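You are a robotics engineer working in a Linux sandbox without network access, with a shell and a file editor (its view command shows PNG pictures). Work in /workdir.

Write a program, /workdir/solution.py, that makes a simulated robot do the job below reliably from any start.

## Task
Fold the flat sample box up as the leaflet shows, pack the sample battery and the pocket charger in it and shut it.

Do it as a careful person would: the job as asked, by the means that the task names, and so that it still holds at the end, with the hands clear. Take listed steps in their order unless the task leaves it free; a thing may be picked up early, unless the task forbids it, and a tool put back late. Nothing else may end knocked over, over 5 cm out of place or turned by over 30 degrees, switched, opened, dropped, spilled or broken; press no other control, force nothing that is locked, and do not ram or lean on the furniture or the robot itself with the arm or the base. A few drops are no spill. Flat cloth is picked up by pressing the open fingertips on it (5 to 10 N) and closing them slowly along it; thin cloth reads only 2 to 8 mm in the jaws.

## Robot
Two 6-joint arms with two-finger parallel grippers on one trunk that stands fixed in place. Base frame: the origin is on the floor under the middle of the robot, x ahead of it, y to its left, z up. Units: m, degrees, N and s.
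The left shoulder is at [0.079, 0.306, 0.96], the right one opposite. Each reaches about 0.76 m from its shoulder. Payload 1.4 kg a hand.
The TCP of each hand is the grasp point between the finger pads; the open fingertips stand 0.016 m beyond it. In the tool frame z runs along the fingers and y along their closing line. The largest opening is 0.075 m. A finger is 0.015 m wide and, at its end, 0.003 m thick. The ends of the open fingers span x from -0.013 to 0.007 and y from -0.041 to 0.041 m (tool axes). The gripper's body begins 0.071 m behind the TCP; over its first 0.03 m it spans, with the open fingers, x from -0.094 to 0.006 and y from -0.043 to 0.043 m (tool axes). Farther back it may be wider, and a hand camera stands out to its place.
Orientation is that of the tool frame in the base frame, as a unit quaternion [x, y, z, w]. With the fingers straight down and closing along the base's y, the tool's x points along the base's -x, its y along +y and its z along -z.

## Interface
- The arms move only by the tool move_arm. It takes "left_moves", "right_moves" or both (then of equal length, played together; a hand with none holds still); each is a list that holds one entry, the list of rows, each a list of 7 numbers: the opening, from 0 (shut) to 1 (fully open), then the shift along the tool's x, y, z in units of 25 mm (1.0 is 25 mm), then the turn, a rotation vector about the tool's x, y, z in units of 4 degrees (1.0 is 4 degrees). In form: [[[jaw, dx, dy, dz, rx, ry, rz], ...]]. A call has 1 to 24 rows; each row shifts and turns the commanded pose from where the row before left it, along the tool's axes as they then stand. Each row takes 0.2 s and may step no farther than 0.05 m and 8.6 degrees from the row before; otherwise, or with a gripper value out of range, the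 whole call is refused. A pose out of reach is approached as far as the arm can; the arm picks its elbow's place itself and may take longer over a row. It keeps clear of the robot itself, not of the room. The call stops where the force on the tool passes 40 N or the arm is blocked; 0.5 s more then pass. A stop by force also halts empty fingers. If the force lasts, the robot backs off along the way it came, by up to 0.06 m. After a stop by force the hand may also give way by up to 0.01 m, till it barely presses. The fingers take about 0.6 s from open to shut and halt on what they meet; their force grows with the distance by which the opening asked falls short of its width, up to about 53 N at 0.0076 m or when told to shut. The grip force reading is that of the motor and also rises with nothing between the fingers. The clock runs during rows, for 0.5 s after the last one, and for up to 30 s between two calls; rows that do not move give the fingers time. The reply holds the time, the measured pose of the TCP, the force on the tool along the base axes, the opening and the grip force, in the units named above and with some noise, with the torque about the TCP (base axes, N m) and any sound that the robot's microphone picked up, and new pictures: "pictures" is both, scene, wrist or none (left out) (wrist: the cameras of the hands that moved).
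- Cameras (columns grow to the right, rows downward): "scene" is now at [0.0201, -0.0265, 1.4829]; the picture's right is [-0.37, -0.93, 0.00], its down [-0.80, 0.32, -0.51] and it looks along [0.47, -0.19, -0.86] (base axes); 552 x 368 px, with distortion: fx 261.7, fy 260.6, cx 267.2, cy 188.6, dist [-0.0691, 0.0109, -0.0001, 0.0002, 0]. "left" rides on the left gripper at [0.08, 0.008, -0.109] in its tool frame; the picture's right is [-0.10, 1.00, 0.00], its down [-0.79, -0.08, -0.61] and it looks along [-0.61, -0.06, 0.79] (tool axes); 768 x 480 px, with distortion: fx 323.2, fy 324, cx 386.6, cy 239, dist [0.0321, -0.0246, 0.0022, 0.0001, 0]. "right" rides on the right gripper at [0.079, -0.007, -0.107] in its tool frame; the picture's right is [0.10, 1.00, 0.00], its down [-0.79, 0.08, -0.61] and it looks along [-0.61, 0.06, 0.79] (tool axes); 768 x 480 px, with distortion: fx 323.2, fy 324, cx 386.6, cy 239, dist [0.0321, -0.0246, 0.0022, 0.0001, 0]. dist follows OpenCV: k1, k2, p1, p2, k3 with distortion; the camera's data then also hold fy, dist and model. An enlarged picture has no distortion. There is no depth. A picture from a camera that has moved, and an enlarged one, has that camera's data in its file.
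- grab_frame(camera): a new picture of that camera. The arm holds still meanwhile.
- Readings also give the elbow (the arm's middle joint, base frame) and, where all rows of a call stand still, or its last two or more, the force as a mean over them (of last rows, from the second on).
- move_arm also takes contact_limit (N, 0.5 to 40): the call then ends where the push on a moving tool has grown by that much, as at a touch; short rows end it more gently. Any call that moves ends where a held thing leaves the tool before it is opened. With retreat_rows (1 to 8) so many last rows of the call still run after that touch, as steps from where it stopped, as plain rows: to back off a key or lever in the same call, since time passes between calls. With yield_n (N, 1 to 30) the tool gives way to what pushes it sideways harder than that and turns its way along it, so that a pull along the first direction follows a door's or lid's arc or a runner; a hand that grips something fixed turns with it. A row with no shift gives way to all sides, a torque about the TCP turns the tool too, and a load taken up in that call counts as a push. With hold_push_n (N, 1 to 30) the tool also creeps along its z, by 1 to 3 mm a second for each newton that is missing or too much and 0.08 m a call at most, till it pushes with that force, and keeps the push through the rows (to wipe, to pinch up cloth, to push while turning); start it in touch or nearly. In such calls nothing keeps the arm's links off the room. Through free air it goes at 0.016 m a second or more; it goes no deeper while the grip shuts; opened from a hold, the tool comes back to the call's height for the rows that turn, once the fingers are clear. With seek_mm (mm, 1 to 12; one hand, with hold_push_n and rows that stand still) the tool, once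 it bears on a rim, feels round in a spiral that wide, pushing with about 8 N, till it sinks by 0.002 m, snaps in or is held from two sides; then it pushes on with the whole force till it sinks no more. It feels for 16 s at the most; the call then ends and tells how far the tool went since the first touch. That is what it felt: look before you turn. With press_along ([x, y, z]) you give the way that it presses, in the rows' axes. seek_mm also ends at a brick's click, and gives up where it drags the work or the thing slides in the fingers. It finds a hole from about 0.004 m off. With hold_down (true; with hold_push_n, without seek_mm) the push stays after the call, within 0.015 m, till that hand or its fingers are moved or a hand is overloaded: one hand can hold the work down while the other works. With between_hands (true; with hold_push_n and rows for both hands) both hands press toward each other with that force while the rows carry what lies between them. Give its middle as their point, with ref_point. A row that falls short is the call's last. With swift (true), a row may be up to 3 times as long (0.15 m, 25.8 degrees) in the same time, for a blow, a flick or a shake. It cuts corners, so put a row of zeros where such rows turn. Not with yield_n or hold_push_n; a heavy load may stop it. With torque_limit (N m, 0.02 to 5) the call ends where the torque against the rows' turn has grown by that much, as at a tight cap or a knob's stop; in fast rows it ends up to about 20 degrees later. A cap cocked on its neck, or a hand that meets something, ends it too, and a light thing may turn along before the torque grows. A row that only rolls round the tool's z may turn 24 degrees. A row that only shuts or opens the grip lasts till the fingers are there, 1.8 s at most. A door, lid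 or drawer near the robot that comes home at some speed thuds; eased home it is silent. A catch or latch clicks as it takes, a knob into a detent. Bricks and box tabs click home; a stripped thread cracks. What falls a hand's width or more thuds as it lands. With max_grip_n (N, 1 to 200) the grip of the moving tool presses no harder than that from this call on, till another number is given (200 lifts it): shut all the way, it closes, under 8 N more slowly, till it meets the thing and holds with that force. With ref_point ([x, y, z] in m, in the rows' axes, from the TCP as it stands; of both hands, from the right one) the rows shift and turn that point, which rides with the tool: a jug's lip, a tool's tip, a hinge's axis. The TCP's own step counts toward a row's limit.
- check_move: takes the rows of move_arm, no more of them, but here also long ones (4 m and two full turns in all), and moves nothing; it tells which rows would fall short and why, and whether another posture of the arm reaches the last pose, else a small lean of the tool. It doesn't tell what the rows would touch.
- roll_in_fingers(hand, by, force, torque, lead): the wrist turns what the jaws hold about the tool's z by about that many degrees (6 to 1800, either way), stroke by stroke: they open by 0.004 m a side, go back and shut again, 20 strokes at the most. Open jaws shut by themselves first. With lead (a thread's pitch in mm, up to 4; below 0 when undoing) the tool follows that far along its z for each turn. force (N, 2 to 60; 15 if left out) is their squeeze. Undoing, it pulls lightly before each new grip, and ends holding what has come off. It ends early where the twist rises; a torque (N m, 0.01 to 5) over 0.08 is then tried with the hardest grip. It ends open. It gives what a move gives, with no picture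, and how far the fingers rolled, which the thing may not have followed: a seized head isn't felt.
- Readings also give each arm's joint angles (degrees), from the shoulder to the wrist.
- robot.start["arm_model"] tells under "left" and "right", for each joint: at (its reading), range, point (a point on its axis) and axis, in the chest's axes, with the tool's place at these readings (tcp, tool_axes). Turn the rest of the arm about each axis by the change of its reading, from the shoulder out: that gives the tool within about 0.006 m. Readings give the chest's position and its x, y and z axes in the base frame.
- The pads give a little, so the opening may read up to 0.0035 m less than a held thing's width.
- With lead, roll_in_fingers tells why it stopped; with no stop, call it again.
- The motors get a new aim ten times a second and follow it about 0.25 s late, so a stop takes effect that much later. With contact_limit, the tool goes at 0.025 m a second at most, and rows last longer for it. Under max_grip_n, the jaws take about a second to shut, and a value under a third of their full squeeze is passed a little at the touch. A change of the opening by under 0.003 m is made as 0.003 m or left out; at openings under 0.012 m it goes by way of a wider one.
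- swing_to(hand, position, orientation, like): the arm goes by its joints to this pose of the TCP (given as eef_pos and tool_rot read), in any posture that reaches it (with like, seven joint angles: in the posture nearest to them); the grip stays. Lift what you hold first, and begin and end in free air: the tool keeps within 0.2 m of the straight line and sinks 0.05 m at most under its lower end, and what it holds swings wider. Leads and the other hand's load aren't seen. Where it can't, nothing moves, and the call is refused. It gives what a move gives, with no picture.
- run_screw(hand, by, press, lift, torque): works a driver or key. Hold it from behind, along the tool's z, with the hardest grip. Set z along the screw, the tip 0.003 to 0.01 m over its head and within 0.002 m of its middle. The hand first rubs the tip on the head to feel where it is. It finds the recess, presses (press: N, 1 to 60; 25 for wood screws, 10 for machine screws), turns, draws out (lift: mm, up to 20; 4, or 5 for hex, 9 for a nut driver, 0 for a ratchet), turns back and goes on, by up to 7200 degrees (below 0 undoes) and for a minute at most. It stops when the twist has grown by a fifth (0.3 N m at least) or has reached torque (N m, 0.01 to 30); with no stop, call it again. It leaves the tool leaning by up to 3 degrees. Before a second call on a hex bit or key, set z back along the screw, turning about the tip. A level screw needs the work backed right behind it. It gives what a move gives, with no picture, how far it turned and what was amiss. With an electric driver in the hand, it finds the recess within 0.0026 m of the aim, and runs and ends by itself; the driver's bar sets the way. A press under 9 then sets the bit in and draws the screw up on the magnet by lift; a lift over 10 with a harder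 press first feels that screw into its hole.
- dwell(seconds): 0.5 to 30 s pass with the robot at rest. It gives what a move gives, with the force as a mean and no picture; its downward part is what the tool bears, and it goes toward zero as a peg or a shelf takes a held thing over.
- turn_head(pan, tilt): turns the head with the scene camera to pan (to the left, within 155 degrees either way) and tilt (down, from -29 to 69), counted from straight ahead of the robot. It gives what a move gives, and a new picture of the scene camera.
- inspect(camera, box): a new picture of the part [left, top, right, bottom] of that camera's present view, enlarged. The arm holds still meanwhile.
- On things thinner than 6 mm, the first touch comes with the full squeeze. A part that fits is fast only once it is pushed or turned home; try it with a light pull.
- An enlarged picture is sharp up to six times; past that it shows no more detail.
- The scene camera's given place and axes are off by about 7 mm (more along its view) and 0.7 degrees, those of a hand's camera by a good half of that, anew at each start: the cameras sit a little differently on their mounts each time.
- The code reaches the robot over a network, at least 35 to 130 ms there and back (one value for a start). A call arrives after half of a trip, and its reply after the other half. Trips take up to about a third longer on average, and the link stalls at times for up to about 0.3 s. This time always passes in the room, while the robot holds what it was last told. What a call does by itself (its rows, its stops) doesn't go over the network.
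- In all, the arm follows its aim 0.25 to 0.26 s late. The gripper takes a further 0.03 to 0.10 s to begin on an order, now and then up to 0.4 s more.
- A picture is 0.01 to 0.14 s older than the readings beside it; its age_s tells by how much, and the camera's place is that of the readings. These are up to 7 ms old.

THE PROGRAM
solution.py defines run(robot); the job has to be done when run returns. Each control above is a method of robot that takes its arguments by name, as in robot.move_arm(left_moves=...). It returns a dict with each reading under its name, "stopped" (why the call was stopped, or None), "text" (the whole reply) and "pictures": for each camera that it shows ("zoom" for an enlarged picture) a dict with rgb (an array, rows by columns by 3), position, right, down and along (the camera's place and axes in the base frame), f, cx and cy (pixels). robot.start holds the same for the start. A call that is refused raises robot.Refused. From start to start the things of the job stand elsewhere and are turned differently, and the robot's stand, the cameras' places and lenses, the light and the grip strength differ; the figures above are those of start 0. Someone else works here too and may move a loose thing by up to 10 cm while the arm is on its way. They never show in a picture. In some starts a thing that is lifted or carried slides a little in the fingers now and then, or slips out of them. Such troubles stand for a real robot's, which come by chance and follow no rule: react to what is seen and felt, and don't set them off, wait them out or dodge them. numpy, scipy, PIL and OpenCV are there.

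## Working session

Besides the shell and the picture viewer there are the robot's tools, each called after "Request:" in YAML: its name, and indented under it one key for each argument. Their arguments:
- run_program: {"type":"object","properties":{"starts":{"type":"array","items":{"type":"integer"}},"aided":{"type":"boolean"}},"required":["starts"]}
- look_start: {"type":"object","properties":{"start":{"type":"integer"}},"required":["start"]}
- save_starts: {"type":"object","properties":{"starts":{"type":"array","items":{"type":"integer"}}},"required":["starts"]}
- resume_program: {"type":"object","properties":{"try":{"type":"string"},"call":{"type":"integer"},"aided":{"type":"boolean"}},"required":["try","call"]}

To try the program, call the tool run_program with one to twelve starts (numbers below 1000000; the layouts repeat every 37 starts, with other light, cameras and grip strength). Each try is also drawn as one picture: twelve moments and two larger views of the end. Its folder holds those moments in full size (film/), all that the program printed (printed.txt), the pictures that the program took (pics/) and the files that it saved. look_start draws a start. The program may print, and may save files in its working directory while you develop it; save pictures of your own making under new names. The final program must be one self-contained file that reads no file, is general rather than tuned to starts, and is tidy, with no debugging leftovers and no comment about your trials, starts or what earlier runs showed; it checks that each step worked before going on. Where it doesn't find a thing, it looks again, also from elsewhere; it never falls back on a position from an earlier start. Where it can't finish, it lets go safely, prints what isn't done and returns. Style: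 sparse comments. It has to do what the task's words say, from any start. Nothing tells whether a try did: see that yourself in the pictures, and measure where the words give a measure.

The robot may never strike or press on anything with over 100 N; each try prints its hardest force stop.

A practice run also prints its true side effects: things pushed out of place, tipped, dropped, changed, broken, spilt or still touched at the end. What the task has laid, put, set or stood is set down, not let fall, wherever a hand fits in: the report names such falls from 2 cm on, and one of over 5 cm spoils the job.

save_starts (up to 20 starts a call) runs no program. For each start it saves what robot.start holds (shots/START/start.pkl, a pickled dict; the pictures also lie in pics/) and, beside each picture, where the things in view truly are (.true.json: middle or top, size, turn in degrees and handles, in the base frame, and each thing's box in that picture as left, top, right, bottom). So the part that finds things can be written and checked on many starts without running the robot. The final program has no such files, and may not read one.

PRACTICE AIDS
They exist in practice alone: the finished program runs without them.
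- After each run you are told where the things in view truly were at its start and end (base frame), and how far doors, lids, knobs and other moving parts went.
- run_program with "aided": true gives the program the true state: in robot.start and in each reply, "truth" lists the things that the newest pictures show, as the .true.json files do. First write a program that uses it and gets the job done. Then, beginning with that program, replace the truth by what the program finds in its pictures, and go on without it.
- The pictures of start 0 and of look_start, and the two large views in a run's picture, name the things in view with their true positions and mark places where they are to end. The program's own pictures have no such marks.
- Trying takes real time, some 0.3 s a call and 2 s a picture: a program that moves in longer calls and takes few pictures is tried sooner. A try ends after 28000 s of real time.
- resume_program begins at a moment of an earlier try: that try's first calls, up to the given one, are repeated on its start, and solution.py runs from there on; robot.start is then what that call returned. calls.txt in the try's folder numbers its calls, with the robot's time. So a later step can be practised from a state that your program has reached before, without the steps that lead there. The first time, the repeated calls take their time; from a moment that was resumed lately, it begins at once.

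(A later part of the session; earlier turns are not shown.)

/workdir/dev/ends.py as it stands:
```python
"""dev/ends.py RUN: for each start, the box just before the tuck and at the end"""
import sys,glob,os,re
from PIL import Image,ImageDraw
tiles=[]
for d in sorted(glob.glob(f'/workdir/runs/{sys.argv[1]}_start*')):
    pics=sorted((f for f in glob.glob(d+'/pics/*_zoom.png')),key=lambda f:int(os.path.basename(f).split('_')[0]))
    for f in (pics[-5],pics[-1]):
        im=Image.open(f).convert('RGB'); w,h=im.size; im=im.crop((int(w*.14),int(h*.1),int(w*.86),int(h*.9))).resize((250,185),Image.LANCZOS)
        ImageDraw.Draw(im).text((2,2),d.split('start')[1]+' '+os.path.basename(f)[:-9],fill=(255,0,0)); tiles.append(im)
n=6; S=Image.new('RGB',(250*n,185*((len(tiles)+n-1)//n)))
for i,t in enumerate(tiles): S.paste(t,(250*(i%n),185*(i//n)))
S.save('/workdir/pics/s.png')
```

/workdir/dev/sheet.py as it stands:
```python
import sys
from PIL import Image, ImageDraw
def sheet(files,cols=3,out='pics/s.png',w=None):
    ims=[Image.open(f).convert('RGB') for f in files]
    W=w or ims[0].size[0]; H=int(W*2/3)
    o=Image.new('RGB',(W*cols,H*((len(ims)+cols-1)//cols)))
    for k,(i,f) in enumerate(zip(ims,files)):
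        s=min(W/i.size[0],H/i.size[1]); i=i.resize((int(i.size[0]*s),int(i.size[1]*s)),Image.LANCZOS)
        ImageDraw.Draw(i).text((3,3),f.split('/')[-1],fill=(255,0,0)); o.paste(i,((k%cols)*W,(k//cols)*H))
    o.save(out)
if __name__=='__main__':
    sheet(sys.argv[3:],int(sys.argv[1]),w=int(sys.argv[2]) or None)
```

View /workdir/pics/s.png

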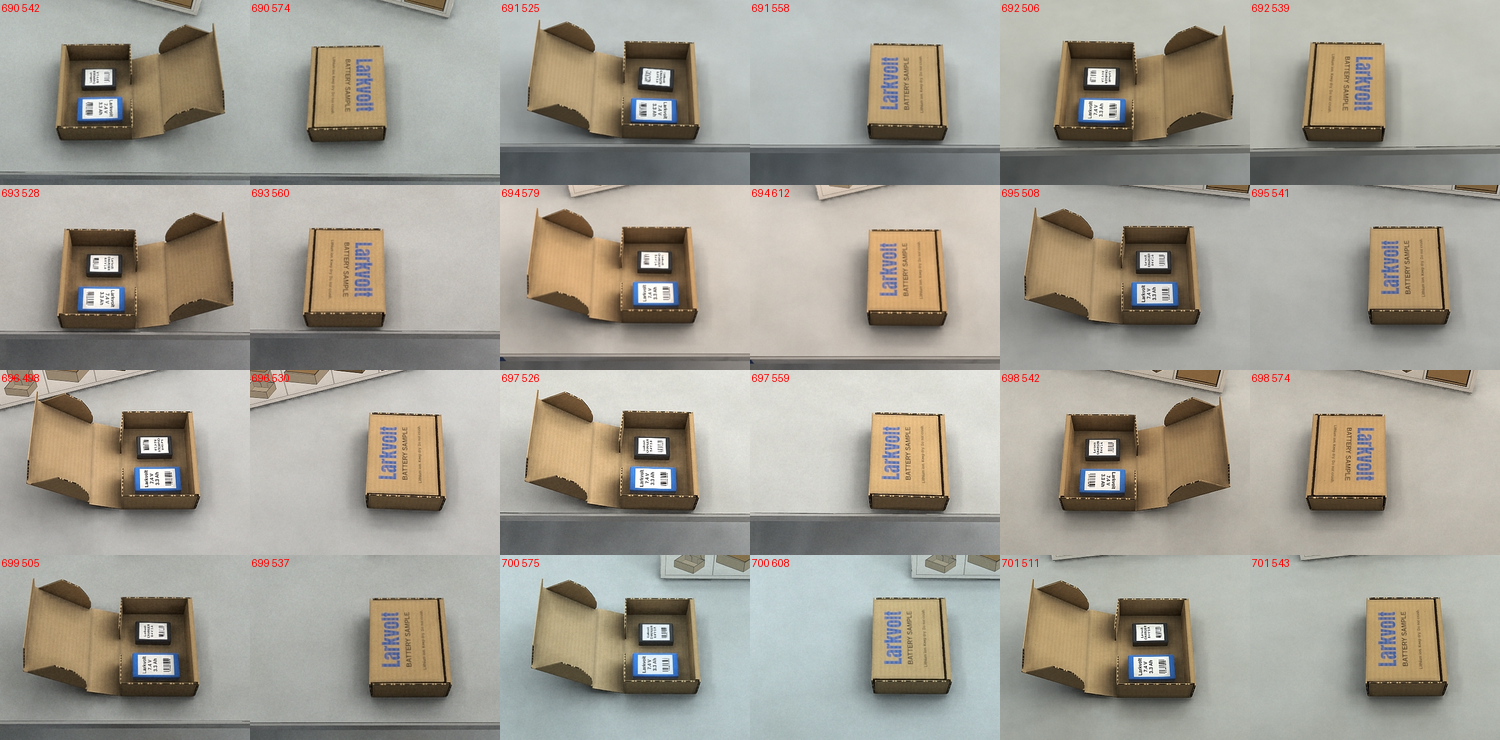

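Request:
run_program:
  starts: [666,667,668,669,670,671,672,673,674,675,676,677]

```text
start 666: the program ran to its end; ended at 1145 s after 484 calls; force stops 0; side effects: none; picture: runs/111_start666/film.png
truly, at the start (base frame, m): flat sample box middle [0.532, -0.199, 0.741], turned 30.0 degrees; sample battery middle [0.548, 0.247, 0.748], turned -120.0 degrees; flat sample box inside top [0.531, -0.197, 0.743], turned 30.0 degrees; pocket charger middle [0.454, -0.44, 0.749], turned -175.0 degrees; flat sample box left front ear middle [0.478, -0.336, 0.741], turned to -0.0 degrees (shut 90.0, open 0.0); flat sample box left side middle [0.431, -0.256, 0.741], turned to -0.0 degrees (shut 90.0, open 0.0); flat sample box lid flap middle [0.397, 0.038, 0.741], turned to -0.0 degrees (shut 90.0, open 0.0)
truly, at the end (base frame, m): flat sample box middle [0.401, -0.051, 0.741], turned -7.0 degrees; sample battery middle [0.366, -0.039, 0.751], turned -7.0 degrees; flat sample box wall top middle [0.393, -0.114, 0.8], turned to 84.5 degrees (shut 90.0, open 0.0)
truly, parts that move: flat sample box left front ear turns from 90 (shut) to 0 (open) degrees: -0 at the start, -7.5 to 150.4 on the way, 89.6 at the end; flat sample box left side turns from 90 (shut) to 0 (open) degrees: -0 at the start, -0.9 to 138.2 on the way, 91.3 at the end; flat sample box lid flap turns from 90 (shut) to 0 (open) degrees: -0 at the start, -15.1 to 116.6 on the way, 87.5 at the end; flat sample box left back ear turns from 90 (shut) to 0 (open) degrees: 0 at the start, -7.5 to 150.9 on the way, 89.5 at the end; flat sample box wall top turns from 90 (shut) to 0 (open) degrees: -0 at the start, -0.1 to 96.4 on the way, 84.5 at the end; flat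 sample box front wall turns from 90 (shut) to 0 (open) degrees: -0 at the start, -0 to 90.6 on the way, 89.6 at the end; flat sample box inner wall turns from 90 (shut) to 0 (open) degrees: -0 at the start, -0 to 96.7 on the way, 95.1 at the end; flat sample box lid turns from 90 (shut) to 0 (open) degrees: -0 at the start, -0 to 91.9 on the way, 91.9 at the end
The box is folded, packed and shut.

start 667: the program ran to its end; ended at 1276 s after 553 calls; force stops 0; side effects: none; picture: runs/111_start667/film.png
truly, at the start (base frame, m): flat sample box middle [0.511, -0.093, 0.741], turned -5.0 degrees; sample battery middle [0.401, 0.304, 0.748], turned -94.0 degrees; flat sample box inside top [0.511, -0.091, 0.743], turned -5.0 degrees; pocket charger middle [0.655, -0.461, 0.749], turned 29.0 degrees; flat sample box left lid wing middle [0.425, 0.105, 0.741], turned to 0.0 degrees (shut 90.0, open 0.0); flat sample box left back ear middle [0.404, 0.01, 0.741], turned to 0.0 degrees (shut 90.0, open 0.0); flat sample box left side middle [0.396, -0.082, 0.741], turned to -0.0 degrees (shut 90.0, open 0.0); flat sample box lid middle [0.528, 0.092, 0.741], turned to -0.0 degrees (shut 90.0, open 0.0); flat sample box back wall middle [0.52, 0.002, 0.741], turned to -0.0 degrees (shut 90.0, open 0.0); flat sample box lid flap middle [0.536, 0.178, 0.741], turned to -0.0 degrees (shut 90.0, open 0.0); flat sample box left front ear middle [0.387, -0.175, 0.741], turned to -0.0 degrees (shut 90.0, open 0.0); flat sample box right lid wing middle [0.631, 0.086, 0.741], turned to 0.0 degrees (shut 90.0, open 0.0); flat sample box right back ear middle [0.634, -0.012, 0.741], turned to 0.0 degrees (shut 90.0, open 0.0); flat sample box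 front wall middle [0.502, -0.189, 0.741], turned to -0.0 degrees (shut 90.0, open 0.0); flat sample box wall top middle [0.499, -0.221, 0.741], turned to -0.0 degrees (shut 90.0, open 0.0); flat sample box right side middle [0.626, -0.104, 0.741], turned to -0.0 degrees (shut 90.0, open 0.0)
truly, at the end (base frame, m): flat sample box middle [0.409, -0.048, 0.741], turned -1.0 degrees; sample battery middle [0.374, -0.042, 0.751], turned -2.0 degrees; flat sample box wall top middle [0.408, -0.112, 0.8], turned to 86.3 degrees (shut 90.0, open 0.0)
truly, parts that move: flat sample box left lid wing turns from 90 (shut) to 0 (open) degrees: 0 at the start, 0 to 150.4 on the way, 89.1 at the end; flat sample box left back ear turns from 90 (shut) to 0 (open) degrees: 0 at the start, -5.2 to 150.6 on the way, 89.5 at the end; flat sample box left side turns from 90 (shut) to 0 (open) degrees: -0 at the start, -0 to 137.2 on the way, 91.3 at the end; flat sample box lid turns from 90 (shut) to 0 (open) degrees: -0 at the start, -0.1 to 92 on the way, 92 at the end; flat sample box back wall turns from 90 (shut) to 0 (open) degrees: -0 at the start, -0.6 to 90.4 on the way, 87.8 at the end; flat sample box lid flap turns from 90 (shut) to 0 (open) degrees: -0 at the start, -16.4 to 111.5 on the way, 87.3 at the end; flat sample box left front ear turns from 90 (shut) to 0 (open) degrees: -0 at the start, -5.2 to 151 on the way, 89.6 at the end; flat sample box right lid wing turns from 90 (shut) to 0 (open) degrees: 0 at the start, 0 to 150.7 on the way, 89 at the end
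Hitch: stopped in row 6 (right hand): the held thing left the tool; the commanded pose is now the measured one
The box is folded, packed and shut.

start 668: the program ran to its end; ended at 1188 s after 484 calls; force stops 0; side effects: none; picture: runs/111_start668/film.png
truly, at the start (base frame, m): flat sample box middle [0.42, 0.002, 0.741], turned -169.0 degrees; sample battery middle [0.42, 0.459, 0.748], turned -46.0 degrees; flat sample box inside top [0.42, 0.001, 0.743], turned -169.0 degrees; pocket charger middle [0.31, -0.4, 0.749], turned -129.0 degrees; flat sample box right front ear middle [0.288, 0.071, 0.741], turned to -0.0 degrees (shut 90.0, open 0.0); flat sample box inner wall middle [0.388, 0.159, 0.741], turned to -0.0 degrees (shut 90.0, open 0.0); flat sample box wall top middle [0.395, 0.128, 0.741], turned to -0.0 degrees (shut 90.0, open 0.0); flat sample box front wall middle [0.401, 0.096, 0.741], turned to -0.0 degrees (shut 90.0, open 0.0); flat sample box right side middle [0.306, -0.02, 0.741], turned to -0.0 degrees (shut 90.0, open 0.0); flat sample box left front ear middle [0.515, 0.116, 0.741], turned to -0.0 degrees (shut 90.0, open 0.0); flat sample box lid flap middle [0.473, -0.264, 0.741], turned to -0.0 degrees (shut 90.0, open 0.0); flat sample box right back ear middle [0.325, -0.111, 0.741], turned to 0.0 degrees (shut 90.0, open 0.0); flat sample box left side middle [0.533, 0.025, 0.741], turned to -0.0 degrees (shut 90.0, open 0.0); flat sample box back wall middle [0.439, -0.092, 0.741], turned to -0.0 degrees (shut 90.0, open 0.0); flat sample box right lid wing middle [0.356, -0.204, 0.741], turned to 0.0 degrees (shut 90.0, open 0.0); flat sample box left back ear middle [0.551, -0.066, 0.741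], turned to 0.0 degrees (shut 90.0, open 0.0)
truly, at the end (base frame, m): flat sample box middle [0.399, 0.04, 0.741], turned -179.0 degrees; sample battery middle [0.364, 0.035, 0.751], turned 180.0 degrees; flat sample box wall top middle [0.399, 0.104, 0.8], turned to 84.0 degrees (shut 90.0, open 0.0); flat sample box front wall middle [0.399, 0.107, 0.771], turned to 89.6 degrees (shut 90.0, open 0.0)
truly, parts that move: flat sample box right front ear turns from 90 (shut) to 0 (open) degrees: -0 at the start, -12.2 to 151.4 on the way, 89.6 at the end; flat sample box inner wall turns from 90 (shut) to 0 (open) degrees: -0 at the start, -0 to 96.9 on the way, 95.9 at the end; flat sample box wall top turns from 90 (shut) to 0 (open) degrees: -0 at the start, -0.1 to 97.3 on the way, 84 at the end; flat sample box front wall turns from 90 (shut) to 0 (open) degrees: -0 at the start, -0 to 90.7 on the way, 89.6 at the end; flat sample box right side turns from 90 (shut) to 0 (open) degrees: -0 at the start, -0 to 140.6 on the way, 89.3 at the end; flat sample box left front ear turns from 90 (shut) to 0 (open) degrees: -0 at the start, -2.9 to 149.9 on the way, 89.6 at the end; flat sample box lid flap turns from 90 (shut) to 0 (open) degrees: -0 at the start, -17.5 to 116.9 on the way, 87.1 at the end; flat sample box right back ear turns from 90 (shut) to 0 (open) degrees: 0 at the start, -12.1 to 151.4 on the way, 89.5 at the end
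The box is folded, packed and shut.

start 669: the program ran to its end; ended at 1049 s after 455 calls; force stops 0; side effects: none; picture: runs/111_start669/film.png
truly, at the start (base frame, m): flat sample box middle [0.373, -0.08, 0.741], turned -1.0 degrees; sample battery middle [0.371, 0.278, 0.748], turned -133.0 degrees; flat sample box inside top [0.373, -0.078, 0.743], turned -1.0 degrees; pocket charger middle [0.439, -0.416, 0.749], turned 152.0 degrees; flat sample box left back ear middle [0.26, 0.015, 0.741], turned to 0.0 degrees (shut 90.0, open 0.0); flat sample box wall top middle [0.371, -0.208, 0.741], turned to -0.0 degrees (shut 90.0, open 0.0); flat sample box inner wall middle [0.37, -0.24, 0.741], turned to -0.0 degrees (shut 90.0, open 0.0); flat sample box front wall middle [0.372, -0.176, 0.741], turned to -0.0 degrees (shut 90.0, open 0.0); flat sample box left lid wing middle [0.274, 0.111, 0.741], turned to 0.0 degrees (shut 90.0, open 0.0); flat sample box left front ear middle [0.256, -0.17, 0.741], turned to -0.0 degrees (shut 90.0, open 0.0); flat sample box back wall middle [0.375, 0.016, 0.741], turned to -0.0 degrees (shut 90.0, open 0.0); flat sample box left side middle [0.258, -0.078, 0.741], turned to -0.0 degrees (shut 90.0, open 0.0); flat sample box lid middle [0.377, 0.106, 0.741], turned to -0.0 degrees (shut 90.0, open 0.0); flat sample box right front ear middle [0.487, -0.175, 0.741], turned to -0.0 degrees (shut 90.0, open 0.0); flat sample box lid flap middle [0.379, 0.192, 0.741], turned to -0.0 degrees (shut 90.0, open 0.0); flat sample box right side middle [0.489, -0.082, 0.741], turned to -0.0 degrees (shut 90.0, open 0.0)
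truly, at the end (base frame, m): flat sample box middle [0.419, -0.039, 0.741], turned 1.0 degrees; sample battery middle [0.384, -0.036, 0.751], turned -179.0 degrees
truly, parts that move: flat sample box left back ear turns from 90 (shut) to 0 (open) degrees: 0 at the start, -2.9 to 150.7 on the way, 89.5 at the end; flat sample box wall top turns from 90 (shut) to 0 (open) degrees: -0 at the start, -0.1 to 94.9 on the way, 84.4 at the end; flat sample box inner wall turns from 90 (shut) to 0 (open) degrees: -0 at the start, -0 to 97.3 on the way, 95.6 at the end; flat sample box front wall turns from 90 (shut) to 0 (open) degrees: -0 at the start, -0 to 91.2 on the way, 89.6 at the end; flat sample box left lid wing turns from 90 (shut) to 0 (open) degrees: 0 at the start, 0 to 150.7 on the way, 89.3 at the end; flat sample box left front ear turns from 90 (shut) to 0 (open) degrees: -0 at the start, -2.9 to 150.8 on the way, 89.6 at the end; flat sample box back wall turns from 90 (shut) to 0 (open) degrees: -0 at the start, -0 to 90.4 on the way, 87.8 at the end; flat sample box left side turns from 90 (shut) to 0 (open) degrees: -0 at the start, -0 to 135.2 on the way, 90.2 at the end
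The box is folded, packed and shut.

start 670: the program ran to its end; ended at 1263 s after 520 calls; force stops 0; side effects: none; picture: runs/111_start670/film.png
truly, at the start (base frame, m): flat sample box middle [0.418, -0.02, 0.741], turned 13.0 degrees; sample battery middle [0.515, 0.367, 0.748], turned -46.0 degrees; flat sample box inside top [0.418, -0.018, 0.743], turned 13.0 degrees; pocket charger middle [0.6, -0.266, 0.749], turned 122.0 degrees; flat sample box lid flap middle [0.354, 0.245, 0.741], turned to -0.0 degrees (shut 90.0, open 0.0); flat sample box lid middle [0.374, 0.161, 0.741], turned to -0.0 degrees (shut 90.0, open 0.0); flat sample box left lid wing middle [0.273, 0.14, 0.741], turned to 0.0 degrees (shut 90.0, open 0.0); flat sample box inner wall middle [0.455, -0.176, 0.741], turned to -0.0 degrees (shut 90.0, open 0.0); flat sample box right lid wing middle [0.474, 0.188, 0.741], turned to 0.0 degrees (shut 90.0, open 0.0); flat sample box left front ear middle [0.327, -0.137, 0.741], turned to -0.0 degrees (shut 90.0, open 0.0); flat sample box wall top middle [0.448, -0.145, 0.741], turned to -0.0 degrees (shut 90.0, open 0.0)
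truly, at the end (base frame, m): flat sample box middle [0.401, -0.071, 0.741], turned -1.0 degrees; sample battery middle [0.365, -0.056, 0.751], turned -2.0 degrees; flat sample box wall top middle [0.4, -0.135, 0.8], turned to 82.9 degrees (shut 90.0, open 0.0); flat sample box front wall middle [0.4, -0.138, 0.771], turned to 89.6 degrees (shut 90.0, open 0.0)
truly, parts that move: flat sample box lid flap turns from 90 (shut) to 0 (open) degrees: -0 at the start, -18.3 to 114.1 on the way, 87.6 at the end; flat sample box lid turns from 90 (shut) to 0 (open) degrees: -0 at the start, -0 to 92.1 on the way, 92.1 at the end; flat sample box left lid wing turns from 90 (shut) to 0 (open) degrees: 0 at the start, 0 to 150.5 on the way, 89.2 at the end; flat sample box inner wall turns from 90 (shut) to 0 (open) degrees: -0 at the start, -0 to 97.3 on the way, 96.4 at the end; flat sample box right lid wing turns from 90 (shut) to 0 (open) degrees: 0 at the start, 0 to 150.8 on the way, 89.4 at the end; flat sample box left front ear turns from 90 (shut) to 0 (open) degrees: -0 at the start, -4.1 to 151.2 on the way, 89.6 at the end; flat sample box wall top turns from 90 (shut) to 0 (open) degrees: -0 at the start, -0.1 to 96.9 on the way, 82.9 at the end; flat sample box back wall turns from 90 (shut) to 0 (open) degrees: -0 at the start, -1 to 90.4 on the way, 87.8 at the end
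The box is folded, packed and shut.

start 671: the program ran to its end; ended at 1135 s after 470 calls; force stops 0; side effects: none; picture: runs/111_start671/film.png
truly, at the start (base frame, m): flat sample box middle [0.386, -0.048, 0.741], turned 0.0 degrees; sample battery middle [0.291, 0.3, 0.748], turned 130.0 degrees; flat sample box inside top [0.386, -0.047, 0.743], turned 0.0 degrees; pocket charger middle [0.467, -0.303, 0.749], turned -81.0 degrees; flat sample box left back ear middle [0.27, 0.044, 0.741], turned to 0.0 degrees (shut 90.0, open 0.0); flat sample box left lid wing middle [0.282, 0.141, 0.741], turned to 0.0 degrees (shut 90.0, open 0.0); flat sample box back wall middle [0.386, 0.047, 0.741], turned to -0.0 degrees (shut 90.0, open 0.0); flat sample box left side middle [0.27, -0.049, 0.741], turned to -0.0 degrees (shut 90.0, open 0.0); flat sample box lid middle [0.386, 0.138, 0.741], turned to -0.0 degrees (shut 90.0, open 0.0); flat sample box lid flap middle [0.386, 0.224, 0.741], turned to -0.0 degrees (shut 90.0, open 0.0); flat sample box left front ear middle [0.271, -0.141, 0.741], turned to -0.0 degrees (shut 90.0, open 0.0); flat sample box right lid wing middle [0.489, 0.141, 0.741], turned to 0.0 degrees (shut 90.0, open 0.0); flat sample box right back ear middle [0.501, 0.044, 0.741], turned to 0.0 degrees (shut 90.0, open 0.0); flat sample box front wall middle [0.386, -0.144, 0.741], turned to -0.0 degrees (shut 90.0, open 0.0); flat sample box right side middle [0.502, -0.048, 0.741], turned to -0.0 degrees (shut 90.0, open 0.0); flat sample box wall top middle [0.386, -0.177, 0.741], turned to -0.0 degrees (shut 90.0, open 0.0)
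truly, at the end (base frame, m): flat sample box middle [0.4, -0.036, 0.741], turned -1.0 degrees; sample battery middle [0.367, -0.029, 0.751], turned -1.0 degrees; flat sample box wall top middle [0.399, -0.099, 0.8], turned to 82.7 degrees (shut 90.0, open 0.0)
truly, parts that move: flat sample box left back ear turns from 90 (shut) to 0 (open) degrees: 0 at the start, -6.2 to 150.8 on the way, 89.6 at the end; flat sample box left lid wing turns from 90 (shut) to 0 (open) degrees: 0 at the start, 0 to 150.8 on the way, 89.2 at the end; flat sample box back wall turns from 90 (shut) to 0 (open) degrees: -0 at the start, -0.2 to 90.4 on the way, 87.8 at the end; flat sample box left side turns from 90 (shut) to 0 (open) degrees: -0 at the start, -0 to 137.4 on the way, 89.3 at the end; flat sample box lid turns from 90 (shut) to 0 (open) degrees: -0 at the start, -0 to 91.9 on the way, 91.9 at the end; flat sample box lid flap turns from 90 (shut) to 0 (open) degrees: -0 at the start, -15 to 110.5 on the way, 87.3 at the end; flat sample box left front ear turns from 90 (shut) to 0 (open) degrees: -0 at the start, -6.2 to 151.1 on the way, 89.6 at the end; flat sample box right lid wing turns from 90 (shut) to 0 (open) degrees: 0 at the start, 0 to 151.1 on the way, 89.3 at the end
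The box is folded, packed and shut.

start 672: the program ran to its end; ended at 1197 s after 509 calls; force stops 0; side effects: none; picture: runs/111_start672/film.png
truly, at the start (base frame, m): flat sample box middle [0.488, -0.009, 0.741], turned -170.0 degrees; sample battery middle [0.393, 0.303, 0.748], turned -175.0 degrees; flat sample box inside top [0.488, -0.01, 0.743], turned -170.0 degrees; pocket charger middle [0.435, -0.411, 0.749], turned -16.0 degrees; flat sample box right back ear middle [0.39, -0.12, 0.741], turned to 0.0 degrees (shut 90.0, open 0.0); flat sample box right front ear middle [0.358, 0.063, 0.741], turned to -0.0 degrees (shut 90.0, open 0.0); flat sample box right lid wing middle [0.419, -0.213, 0.741], turned to 0.0 degrees (shut 90.0, open 0.0); flat sample box right side middle [0.374, -0.029, 0.741], turned to -0.0 degrees (shut 90.0, open 0.0); flat sample box inner wall middle [0.46, 0.149, 0.741], turned to -0.0 degrees (shut 90.0, open 0.0); flat sample box wall top middle [0.466, 0.118, 0.741], turned to -0.0 degrees (shut 90.0, open 0.0); flat sample box back wall middle [0.505, -0.103, 0.741], turned to -0.0 degrees (shut 90.0, open 0.0); flat sample box front wall middle [0.472, 0.086, 0.741], turned to -0.0 degrees (shut 90.0, open 0.0); flat sample box lid middle [0.52, -0.192, 0.741], turned to -0.0 degrees (shut 90.0, open 0.0); flat sample box lid flap middle [0.535, -0.277, 0.741], turned to -0.0 degrees (shut 90.0, open 0.0); flat sample box left lid wing middle [0.623, -0.177, 0.741], turned to 0.0 degrees (shut 90.0, open 0.0); flat sample box left back ear middle [0.618, -0.08, 0.741], turned to 0.0 degrees (shut 90.0, open 0.0)
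truly, at the end (base frame, m): flat sample box middle [0.406, 0.046, 0.741], turned 180.0 degrees; sample battery middle [0.37, 0.04, 0.751], turned 179.0 degrees; flat sample box wall top middle [0.406, 0.109, 0.8], turned to 85.0 degrees (shut 90.0, open 0.0)
truly, parts that move: flat sample box right back ear turns from 90 (shut) to 0 (open) degrees: 0 at the start, -4.4 to 151.1 on the way, 89.5 at the end; flat sample box right front ear turns from 90 (shut) to 0 (open) degrees: -0 at the start, -4.4 to 150.6 on the way, 89.6 at the end; flat sample box right lid wing turns from 90 (shut) to 0 (open) degrees: 0 at the start, 0 to 149.9 on the way, 88.7 at the end; flat sample box right side turns from 90 (shut) to 0 (open) degrees: -0 at the start, -0 to 136.9 on the way, 90.7 at the end; flat sample box inner wall turns from 90 (shut) to 0 (open) degrees: -0 at the start, -0 to 98 on the way, 95.4 at the end; flat sample box wall top turns from 90 (shut) to 0 (open) degrees: -0 at the start, -0.1 to 97.2 on the way, 85 at the end; flat sample box back wall turns from 90 (shut) to 0 (open) degrees: -0 at the start, -0.7 to 90.4 on the way, 87.8 at the end; flat sample box front wall turns from 90 (shut) to 0 (open) degrees: -0 at the start, -0 to 90.8 on the way, 89.6 at the end
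The box is folded, packed and shut.

start 673: the program ran to its end; ended at 1155 s after 497 calls; force stops 0; side effects: none; picture: runs/111_start673/film.png
truly, at the start (base frame, m): flat sample box middle [0.476, -0.158, 0.741], turned 18.0 degrees; sample battery middle [0.533, 0.313, 0.748], turned 27.0 degrees; flat sample box inside top [0.476, -0.157, 0.743], turned 18.0 degrees; pocket charger middle [0.429, -0.445, 0.749], turned -9.0 degrees; flat sample box left side middle [0.366, -0.194, 0.741], turned to -0.0 degrees (shut 90.0, open 0.0); flat sample box left front ear middle [0.395, -0.282, 0.741], turned to -0.0 degrees (shut 90.0, open 0.0); flat sample box left back ear middle [0.338, -0.105, 0.741], turned to 0.0 degrees (shut 90.0, open 0.0); flat sample box front wall middle [0.506, -0.249, 0.741], turned to -0.0 degrees (shut 90.0, open 0.0); flat sample box wall top middle [0.516, -0.28, 0.741], turned to -0.0 degrees (shut 90.0, open 0.0); flat sample box back wall middle [0.447, -0.067, 0.741], turned to -0.0 degrees (shut 90.0, open 0.0); flat sample box left lid wing middle [0.32, -0.01, 0.741], turned to 0.0 degrees (shut 90.0, open 0.0); flat sample box inner wall middle [0.525, -0.311, 0.741], turned to -0.0 degrees (shut 90.0, open 0.0); flat sample box lid flap middle [0.393, 0.101, 0.741], turned to -0.0 degrees (shut 90.0, open 0.0); flat sample box lid middle [0.419, 0.019, 0.741], turned to -0.0 degrees (shut 90.0, open 0.0); flat sample box right side middle [0.586, -0.123, 0.741], turned to -0.0 degrees (shut 90.0, open 0.0); flat sample box right front ear middle [0.615, -0.211, 0.741], turned to -0.0 degrees (shut 90.0, open 0.0)
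truly, at the end (base frame, m): flat sample box middle [0.397, -0.052, 0.741], turned -1.0 degrees; sample battery middle [0.362, -0.045, 0.751], turned -1.0 degrees; flat sample box wall top middle [0.396, -0.115, 0.8], turned to 83.8 degrees (shut 90.0, open 0.0); flat sample box front wall middle [0.396, -0.119, 0.771], turned to 89.6 degrees (shut 90.0, open 0.0)
truly, parts that move: flat sample box left side turns from 90 (shut) to 0 (open) degrees: -0 at the start, -0 to 137.5 on the way, 89.3 at the end; flat sample box left front ear turns from 90 (shut) to 0 (open) degrees: -0 at the start, -7.7 to 150.4 on the way, 89.6 at the end; flat sample box left back ear turns from 90 (shut) to 0 (open) degrees: 0 at the start, -7.7 to 151.2 on the way, 89.6 at the end; flat sample box front wall turns from 90 (shut) to 0 (open) degrees: -0 at the start, -0 to 91.7 on the way, 89.6 at the end; flat sample box wall top turns from 90 (shut) to 0 (open) degrees: -0 at the start, -0.1 to 97.4 on the way, 83.8 at the end; flat sample box back wall turns from 90 (shut) to 0 (open) degrees: -0 at the start, -0.1 to 90.4 on the way, 87.8 at the end; flat sample box left lid wing turns from 90 (shut) to 0 (open) degrees: 0 at the start, 0 to 150.2 on the way, 89.1 at the end; flat sample box inner wall turns from 90 (shut) to 0 (open) degrees: -0 at the start, -0 to 100.7 on the way, 96.6 at the end
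Hitch: the battery is not in the hand
The box is folded, packed and shut.

start 674: the program ran to its end; ended at 1311 s after 539 calls; force stops 0; side effects: none; picture: runs/111_start674/film.png
truly, at the start (base frame, m): flat sample box middle [0.402, -0.079, 0.741], turned 153.0 degrees; sample battery middle [0.294, 0.304, 0.748], turned 36.0 degrees; flat sample box inside top [0.401, -0.08, 0.743], turned 153.0 degrees; pocket charger middle [0.379, -0.41, 0.749], turned -65.0 degrees; flat sample box lid middle [0.316, -0.244, 0.741], turned to -0.0 degrees (shut 90.0, open 0.0); flat sample box left lid wing middle [0.407, -0.294, 0.741], turned to 0.0 degrees (shut 90.0, open 0.0); flat sample box back wall middle [0.358, -0.164, 0.741], turned to -0.0 degrees (shut 90.0, open 0.0); flat sample box left back ear middle [0.462, -0.214, 0.741], turned to 0.0 degrees (shut 90.0, open 0.0); flat sample box lid flap middle [0.277, -0.321, 0.741], turned to -0.0 degrees (shut 90.0, open 0.0); flat sample box right lid wing middle [0.223, -0.2, 0.741], turned to 0.0 degrees (shut 90.0, open 0.0); flat sample box right front ear middle [0.342, 0.057, 0.741], turned to -0.0 degrees (shut 90.0, open 0.0); flat sample box right side middle [0.299, -0.026, 0.741], turned to -0.0 degrees (shut 90.0, open 0.0); flat sample box right back ear middle [0.257, -0.108, 0.741], turned to 0.0 degrees (shut 90.0, open 0.0); flat sample box left side middle [0.505, -0.132, 0.741], turned to -0.0 degrees (shut 90.0, open 0.0); flat sample box front wall middle [0.446, 0.006, 0.741], turned to -0.0 degrees (shut 90.0, open 0.0); flat sample box wall top middle [0.461, 0.035, 0.741], turned to -0.0 degrees (shut 90.0, open 0.0)
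truly, at the end (base frame, m): flat sample box middle [0.416, -0.011, 0.741], turned -179.0 degrees; sample battery middle [0.384, -0.016, 0.751], turned 1.0 degrees; pocket charger middle [0.453, -0.013, 0.752], turned 1.0 degrees
truly, parts that move: flat sample box lid turns from 90 (shut) to 0 (open) degrees: -0 at the start, -0 to 92.1 on the way, 92.1 at the end; flat sample box left lid wing turns from 90 (shut) to 0 (open) degrees: 0 at the start, 0 to 151.4 on the way, 89.5 at the end; flat sample box back wall turns from 90 (shut) to 0 (open) degrees: -0 at the start, -1 to 90.4 on the way, 87.8 at the end; flat sample box left back ear turns from 90 (shut) to 0 (open) degrees: 0 at the start, -2 to 146.4 on the way, 89.5 at the end; flat sample box lid flap turns from 90 (shut) to 0 (open) degrees: -0 at the start, -16.2 to 113.9 on the way, 87.7 at the end; flat sample box right lid wing turns from 90 (shut) to 0 (open) degrees: 0 at the start, 0 to 149.9 on the way, 88.7 at the end; flat sample box right front ear turns from 90 (shut) to 0 (open) degrees: -0 at the start, -11.5 to 150.8 on the way, 89.6 at the end; flat sample box right side turns from 90 (shut) to 0 (open) degrees: -0 at the start, -0 to 140.3 on the way, 89.7 at the end
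The box is folded, packed and shut.

start 675: the program ran to its end; ended at 1195 s after 489 calls; force stops 0; side effects: none; picture: runs/111_start675/film.png
truly, at the start (base frame, m): flat sample box middle [0.43, 0.001, 0.741], turned 123.0 degrees; sample battery middle [0.462, 0.294, 0.748], turned -111.0 degrees; flat sample box inside top [0.429, 0.0, 0.743], turned 123.0 degrees; pocket charger middle [0.545, -0.33, 0.749], turned -55.0 degrees; flat sample box left lid wing middle [0.328, -0.189, 0.741], turned to 0.0 degrees (shut 90.0, open 0.0); flat sample box lid flap middle [0.202, -0.148, 0.741], turned to -0.0 degrees (shut 90.0, open 0.0); flat sample box left back ear middle [0.415, -0.146, 0.741], turned to 0.0 degrees (shut 90.0, open 0.0); flat sample box lid middle [0.274, -0.101, 0.741], turned to -0.0 degrees (shut 90.0, open 0.0); flat sample box right front ear middle [0.444, 0.148, 0.741], turned to -0.0 degrees (shut 90.0, open 0.0)
truly, at the end (base frame, m): flat sample box middle [0.395, 0.056, 0.741], turned 180.0 degrees; sample battery middle [0.358, 0.05, 0.751], turned 180.0 degrees; flat sample box wall top middle [0.395, 0.12, 0.8], turned to 83.7 degrees (shut 90.0, open 0.0)
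truly, parts that move: flat sample box left lid wing turns from 90 (shut) to 0 (open) degrees: 0 at the start, 0 to 150.8 on the way, 89.3 at the end; flat sample box lid flap turns from 90 (shut) to 0 (open) degrees: -0 at the start, -18.4 to 113.3 on the way, 87.5 at the end; flat sample box left back ear turns from 90 (shut) to 0 (open) degrees: 0 at the start, -2.4 to 150.8 on the way, 89.4 at the end; flat sample box lid turns from 90 (shut) to 0 (open) degrees: -0 at the start, -0.1 to 91.9 on the way, 91.8 at the end; flat sample box right front ear turns from 90 (shut) to 0 (open) degrees: -0 at the start, -6.2 to 150.9 on the way, 89.6 at the end; flat sample box right side turns from 90 (shut) to 0 (open) degrees: 0 at the start, 0 to 137.8 on the way, 89.3 at the end; flat sample box right back ear turns from 90 (shut) to 0 (open) degrees: 0 at the start, -6.2 to 150.5 on the way, 89.5 at the end; flat sample box front wall turns from 90 (shut) to 0 (open) degrees: -0 at the start, -0 to 91.1 on the way, 89.6 at the end
The box is folded, packed and shut.

start 676: the program ran to its end; ended at 1145 s after 482 calls; force stops 0; side effects: none; picture: runs/111_start676/film.png
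truly, at the start (base frame, m): flat sample box middle [0.365, -0.009, 0.741], turned -34.0 degrees; sample battery middle [0.366, 0.348, 0.748], turned 95.0 degrees; flat sample box inside top [0.366, -0.008, 0.743], turned -34.0 degrees; pocket charger middle [0.393, -0.251, 0.749], turned 75.0 degrees; flat sample box left back ear middle [0.321, 0.132, 0.741], turned to 0.0 degrees (shut 90.0, open 0.0); flat sample box right front ear middle [0.408, -0.15, 0.741], turned to -0.0 degrees (shut 90.0, open 0.0); flat sample box left side middle [0.269, 0.056, 0.741], turned to -0.0 degrees (shut 90.0, open 0.0); flat sample box wall top middle [0.293, -0.115, 0.741], turned to -0.0 degrees (shut 90.0, open 0.0); flat sample box inner wall middle [0.275, -0.142, 0.741], turned to -0.0 degrees (shut 90.0, open 0.0); flat sample box front wall middle [0.311, -0.088, 0.741], turned to -0.0 degrees (shut 90.0, open 0.0); flat sample box left lid wing middle [0.385, 0.206, 0.741], turned to 0.0 degrees (shut 90.0, open 0.0); flat sample box back wall middle [0.418, 0.07, 0.741], turned to -0.0 degrees (shut 90.0, open 0.0); flat sample box right side middle [0.461, -0.074, 0.741], turned to -0.0 degrees (shut 90.0, open 0.0); flat sample box lid middle [0.469, 0.145, 0.741], turned to -0.0 degrees (shut 90.0, open 0.0); flat sample box left front ear middle [0.217, -0.021, 0.741], turned to -0.0 degrees (shut 90.0, open 0.0); flat sample box lid flap middle [0.517, 0.216, 0.741], turned to -0.0 degrees (shut 90.0, open 0.0)
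truly, at the end (base frame, m): flat sample box middle [0.414, -0.05, 0.741], turned 2.0 degrees; sample battery middle [0.377, -0.05, 0.751], turned 2.0 degrees
truly, parts that move: flat sample box left back ear turns from 90 (shut) to 0 (open) degrees: 0 at the start, -5.8 to 150.9 on the way, 89.5 at the end; flat sample box right front ear turns from 90 (shut) to 0 (open) degrees: -0 at the start, -0 to 152.2 on the way, 89.6 at the end; flat sample box left side turns from 90 (shut) to 0 (open) degrees: -0 at the start, -0 to 137.5 on the way, 90.3 at the end; flat sample box wall top turns from 90 (shut) to 0 (open) degrees: -0 at the start, -0.1 to 96.9 on the way, 85.4 at the end; flat sample box inner wall turns from 90 (shut) to 0 (open) degrees: -0 at the start, -0 to 99.4 on the way, 95 at the end; flat sample box front wall turns from 90 (shut) to 0 (open) degrees: -0 at the start, -0 to 91.9 on the way, 89.6 at the end; flat sample box left lid wing turns from 90 (shut) to 0 (open) degrees: 0 at the start, 0 to 150.1 on the way, 88.8 at the end; flat sample box back wall turns from 90 (shut) to 0 (open) degrees: -0 at the start, -0.5 to 90.4 on the way, 87.8 at the end
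The box is folded, packed and shut.

start 677: the program ran to its end; ended at 1316 s after 544 calls; force stops 0; side effects: none; picture: runs/111_start677/film.png
truly, at the start (base frame, m): flat sample box middle [0.477, -0.061, 0.741], turned -6.0 degrees; sample battery middle [0.59, 0.262, 0.748], turned 86.0 degrees; flat sample box inside top [0.477, -0.059, 0.743], turned -6.0 degrees; pocket charger middle [0.574, -0.478, 0.749], turned 84.0 degrees; flat sample box inner wall middle [0.461, -0.22, 0.741], turned to -0.0 degrees (shut 90.0, open 0.0); flat sample box left front ear middle [0.352, -0.142, 0.741], turned to -0.0 degrees (shut 90.0, open 0.0); flat sample box wall top middle [0.464, -0.189, 0.741], turned to -0.0 degrees (shut 90.0, open 0.0); flat sample box front wall middle [0.467, -0.156, 0.741], turned to -0.0 degrees (shut 90.0, open 0.0); flat sample box left side middle [0.361, -0.05, 0.741], turned to -0.0 degrees (shut 90.0, open 0.0); flat sample box right front ear middle [0.582, -0.165, 0.741], turned to -0.0 degrees (shut 90.0, open 0.0); flat sample box right side middle [0.592, -0.073, 0.741], turned to -0.0 degrees (shut 90.0, open 0.0); flat sample box left back ear middle [0.371, 0.043, 0.741], turned to 0.0 degrees (shut 90.0, open 0.0); flat sample box back wall middle [0.486, 0.034, 0.741], turned to -0.0 degrees (shut 90.0, open 0.0); flat sample box lid flap middle [0.504, 0.21, 0.741], turned to -0.0 degrees (shut 90.0, open 0.0); flat sample box left lid wing middle [0.393, 0.138, 0.741], turned to 0.0 degrees (shut 90.0, open 0.0); flat sample box right back ear middle [0.601, 0.02, 0.741], turned to 0.0 degrees (shut 90.0, open 0.0)
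truly, at the end (base frame, m): sample battery middle [0.428, -0.058, 0.751], turned 176.0 degrees
truly, parts that move: flat sample box inner wall turns from 90 (shut) to 0 (open) degrees: -0 at the start, -0 to 97.4 on the way, 96.2 at the end; flat sample box left front ear turns from 90 (shut) to 0 (open) degrees: -0 at the start, -4.9 to 150.9 on the way, 89.6 at the end; flat sample box wall top turns from 90 (shut) to 0 (open) degrees: -0 at the start, -0 to 93.8 on the way, 83 at the end; flat sample box front wall turns from 90 (shut) to 0 (open) degrees: -0 at the start, -0 to 90.9 on the way, 89.6 at the end; flat sample box left side turns from 90 (shut) to 0 (open) degrees: -0 at the start, -1.3 to 136.9 on the way, 89.9 at the end; flat sample box right front ear turns from 90 (shut) to 0 (open) degrees: -0 at the start, -2.7 to 151.6 on the way, 89.6 at the end; flat sample box right side turns from 90 (shut) to 0 (open) degrees: -0 at the start, -0 to 135.8 on the way, 89.7 at the end; flat sample box left back ear turns from 90 (shut) to 0 (open) degrees: 0 at the start, -4.9 to 150 on the way, 89.5 at the end
The box is folded, packed and shut.
```

```bash
cd /workdir && python3 dev/ends.py 111 && grep -H Hitch runs/111_*/printed.txt | cut -c1-200; grep -n -i "left the tool\|stopped" runs/111_start667/calls.txt | head; tail -75 runs/111_start667/calls.txt | awk '{printf "%s:%s:%s ", $1,$2,substr($4,1,4)}'
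```

```text
runs/111_start667/printed.txt:Hitch: stopped in row 6 (right hand): the held thing left the tool; the commanded pose is now the measured one
runs/111_start673/printed.txt:Hitch: the battery is not in the hand
479:1110.2:move 480:1112.8:move 481:1114.9:move 482:1116.1:move 483:1117.1:move 484:1117.8:swin 485:1118.6:swin 486:1121.8:move 487:1121.9:insp 488:1122.2:insp 489:1122.3:insp 490:1131.0:move 491:1131.0:insp 492:1134.6:move 493:1139.2:move 494:1140.2:move 495:1142.3:move 496:1146.4:move 497:1146.4:insp 498:1146.7:insp 499:1149.9:move 500:1150.0:grab 501:1151.7:move 502:1155.3:move 503:1156.3:move 504:1158.9:move 505:1162.8:move 506:1164.0:move 507:1166.2:move 508:1170.3:move 509:1170.4:insp 510:1170.6:insp 511:1170.7:insp 512:1170.8:insp 513:1180.9:move 514:1181.0:insp 515:1184.4:move 516:1186.6:move 517:1187.6:move 518:1188.5:move 519:1190.7:move 520:1194.5:move 521:1194.6:insp 522:1198.5:move 523:1203.1:move 524:1203.2:insp 525:1207.7:move 526:1208.9:move 527:1209.6:move 528:1210.4:move 529:1211.2:move 530:1215.7:dwel 531:1220.5:move 532:1221.7:move 533:1223.1:move 534:1224.2:move 535:1225.2:move 536:1226.0:move 537:1226.9:move 538:1227.9:move 539:1230.3:move 540:1231.7:move 541:1240.2:dwel 542:1241.6:move 543:1244.8:move 544:1250.8:move 545:1252.8:move 546:1252.9:insp 547:1259.0:move 548:1259.1:insp 549:1261.9:move 550:1270.5:dwel 551:1272.7:move 552:1276.0:move 553:1276.0:insp 
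```

View /workdir/pics/s.png

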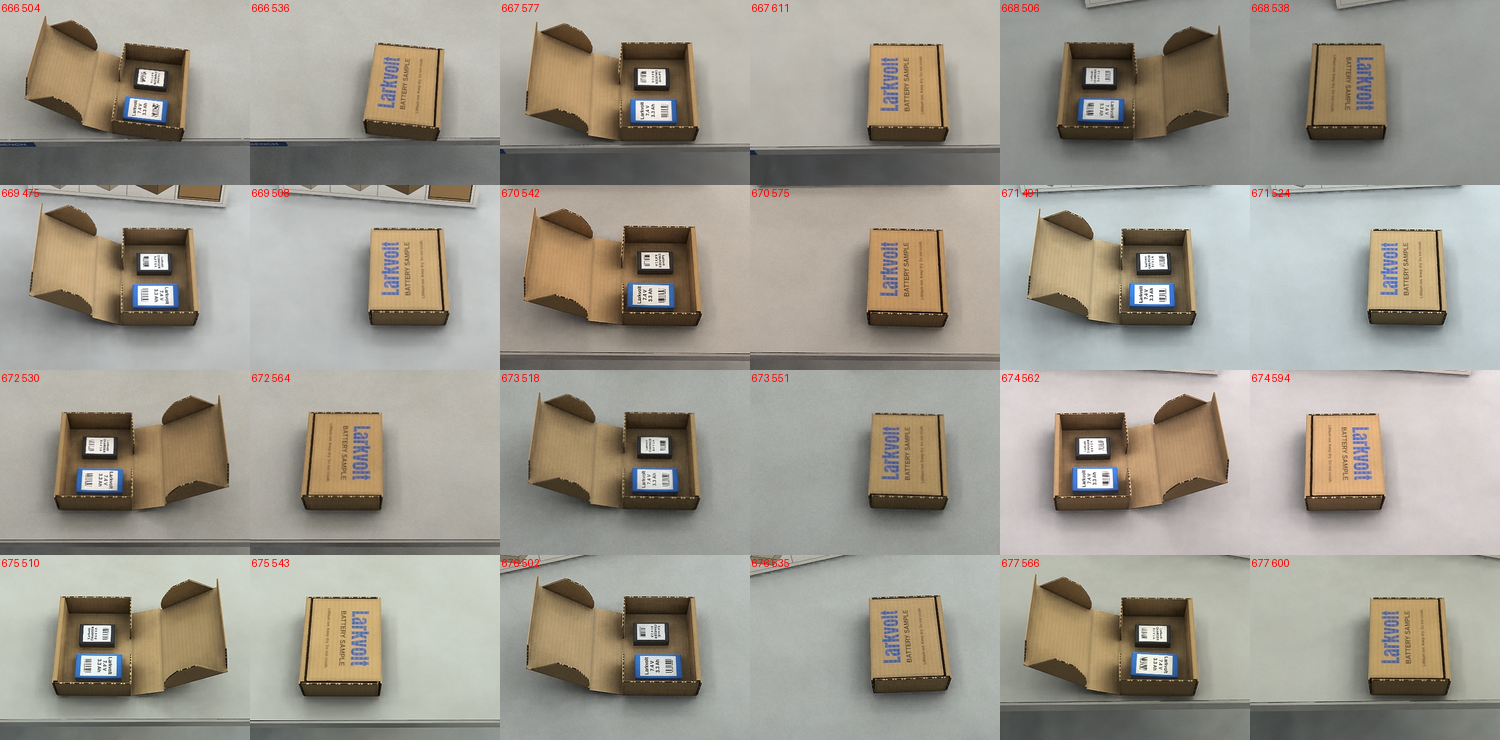

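```bash
cd /workdir && for s in 667 673; do echo $s; grep -n "swing_to\|grab_frame" runs/111_start$s/calls.txt | tail -12 | cut -d: -f2 | tr '\n' ';'; echo; done; sed -n 425,462p runs/111_start673/calls.txt | awk '{printf "%s:%s:%s ", $1,$2,substr($4,1,4)}'; echo; sed -n 470,480p runs/111_start667/calls.txt | awk '{printf "%s:%s:%s ", $1,$2,substr($4,1,4)}'
```

```text
667
78 128.2 s grab_frame;81 132.3 s grab_frame;85 140.1 s grab_frame;88 143.2 s grab_frame;91 147.3 s grab_frame;280 615.9 s grab_frame;446 1054.7 s grab_frame;461 1079.5 s grab_frame;475 1100.9 s grab_frame;484 1117.8 s swing_to;485 1118.6 s swing_to;500 1150.0 s grab_frame;
673
26 26.2 s grab_frame;73 129.9 s grab_frame;76 134.7 s grab_frame;79 138.2 s grab_frame;83 145.3 s grab_frame;86 148.3 s grab_frame;89 152.4 s grab_frame;413 982.6 s grab_frame;419 994.4 s swing_to;420 995.2 s swing_to;428 1002.3 s grab_frame;453 1054.2 s grab_frame;
425:999.3:insp 426:999.5:insp 427:1002.2:move 428:1002.3:grab 429:1004.0:move 430:1007.3:move 431:1008.3:move 432:1010.3:move 433:1015.7:move 434:1016.9:move 435:1019.0:move 436:1025.0:move 437:1026.8:move 438:1026.8:insp 439:1027.1:insp 440:1027.2:insp 441:1027.3:insp 442:1027.6:insp 443:1036.4:move 444:1036.4:insp 445:1040.1:move 446:1042.3:move 447:1043.3:move 448:1045.5:move 449:1049.5:move 450:1049.5:insp 451:1049.8:insp 452:1054.2:move 453:1054.2:grab 454:1055.9:move 455:1059.5:move 456:1060.5:move 457:1061.5:move 458:1066.0:move 459:1067.2:move 460:1069.4:move 461:1073.5:move 462:1073.5:insp 
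470:1097.1:move 471:1097.1:insp 472:1097.2:insp 473:1097.5:insp 474:1100.8:move 475:1100.9:grab 476:1102.6:move 477:1106.1:move 478:1107.2:move 479:1110.2:move 480:1112.8:move 
```

```bash
cd /workdir && cat > /tmp/p.py <<'EOF'
import sys,glob,os,re
sys.path.insert(0,'/workdir/dev')
from sheet import sheet
fs=[]
for run,cs in (('111_start667',(475,487,489)),('111_start673',(413,426,428))):
    d='/workdir/runs/'+run
    calls=[int(l.split()[0]) for l in open(d+'/calls.txt') if re.search('inspect|grab_frame|turn_head',l)]
    pics=sorted((f for f in glob.glob(d+'/pics/*.png') if not os.path.basename(f).startswith('000')),key=lambda f:int(os.path.basename(f).split('_')[0]))
    m=dict(zip(calls,pics)); print(len(calls),len(pics)); fs+=[m[c] for c in cs]
sheet(fs,3,w=460)
EOF
python3 /tmp/p.py; sed -n 412,422p runs/111_start673/calls.txt | tr '\n' ';'
```

```text
167 167
155 155
412 982.6 s move_arm;413 982.6 s grab_frame;414 984.3 s move_arm;415 989.7 s move_arm;416 991.5 s move_arm;417 992.6 s move_arm;418 993.6 s move_arm;419 994.4 s swing_to;420 995.2 s swing_to;421 998.8 s move_arm;422 998.9 s inspect;
```

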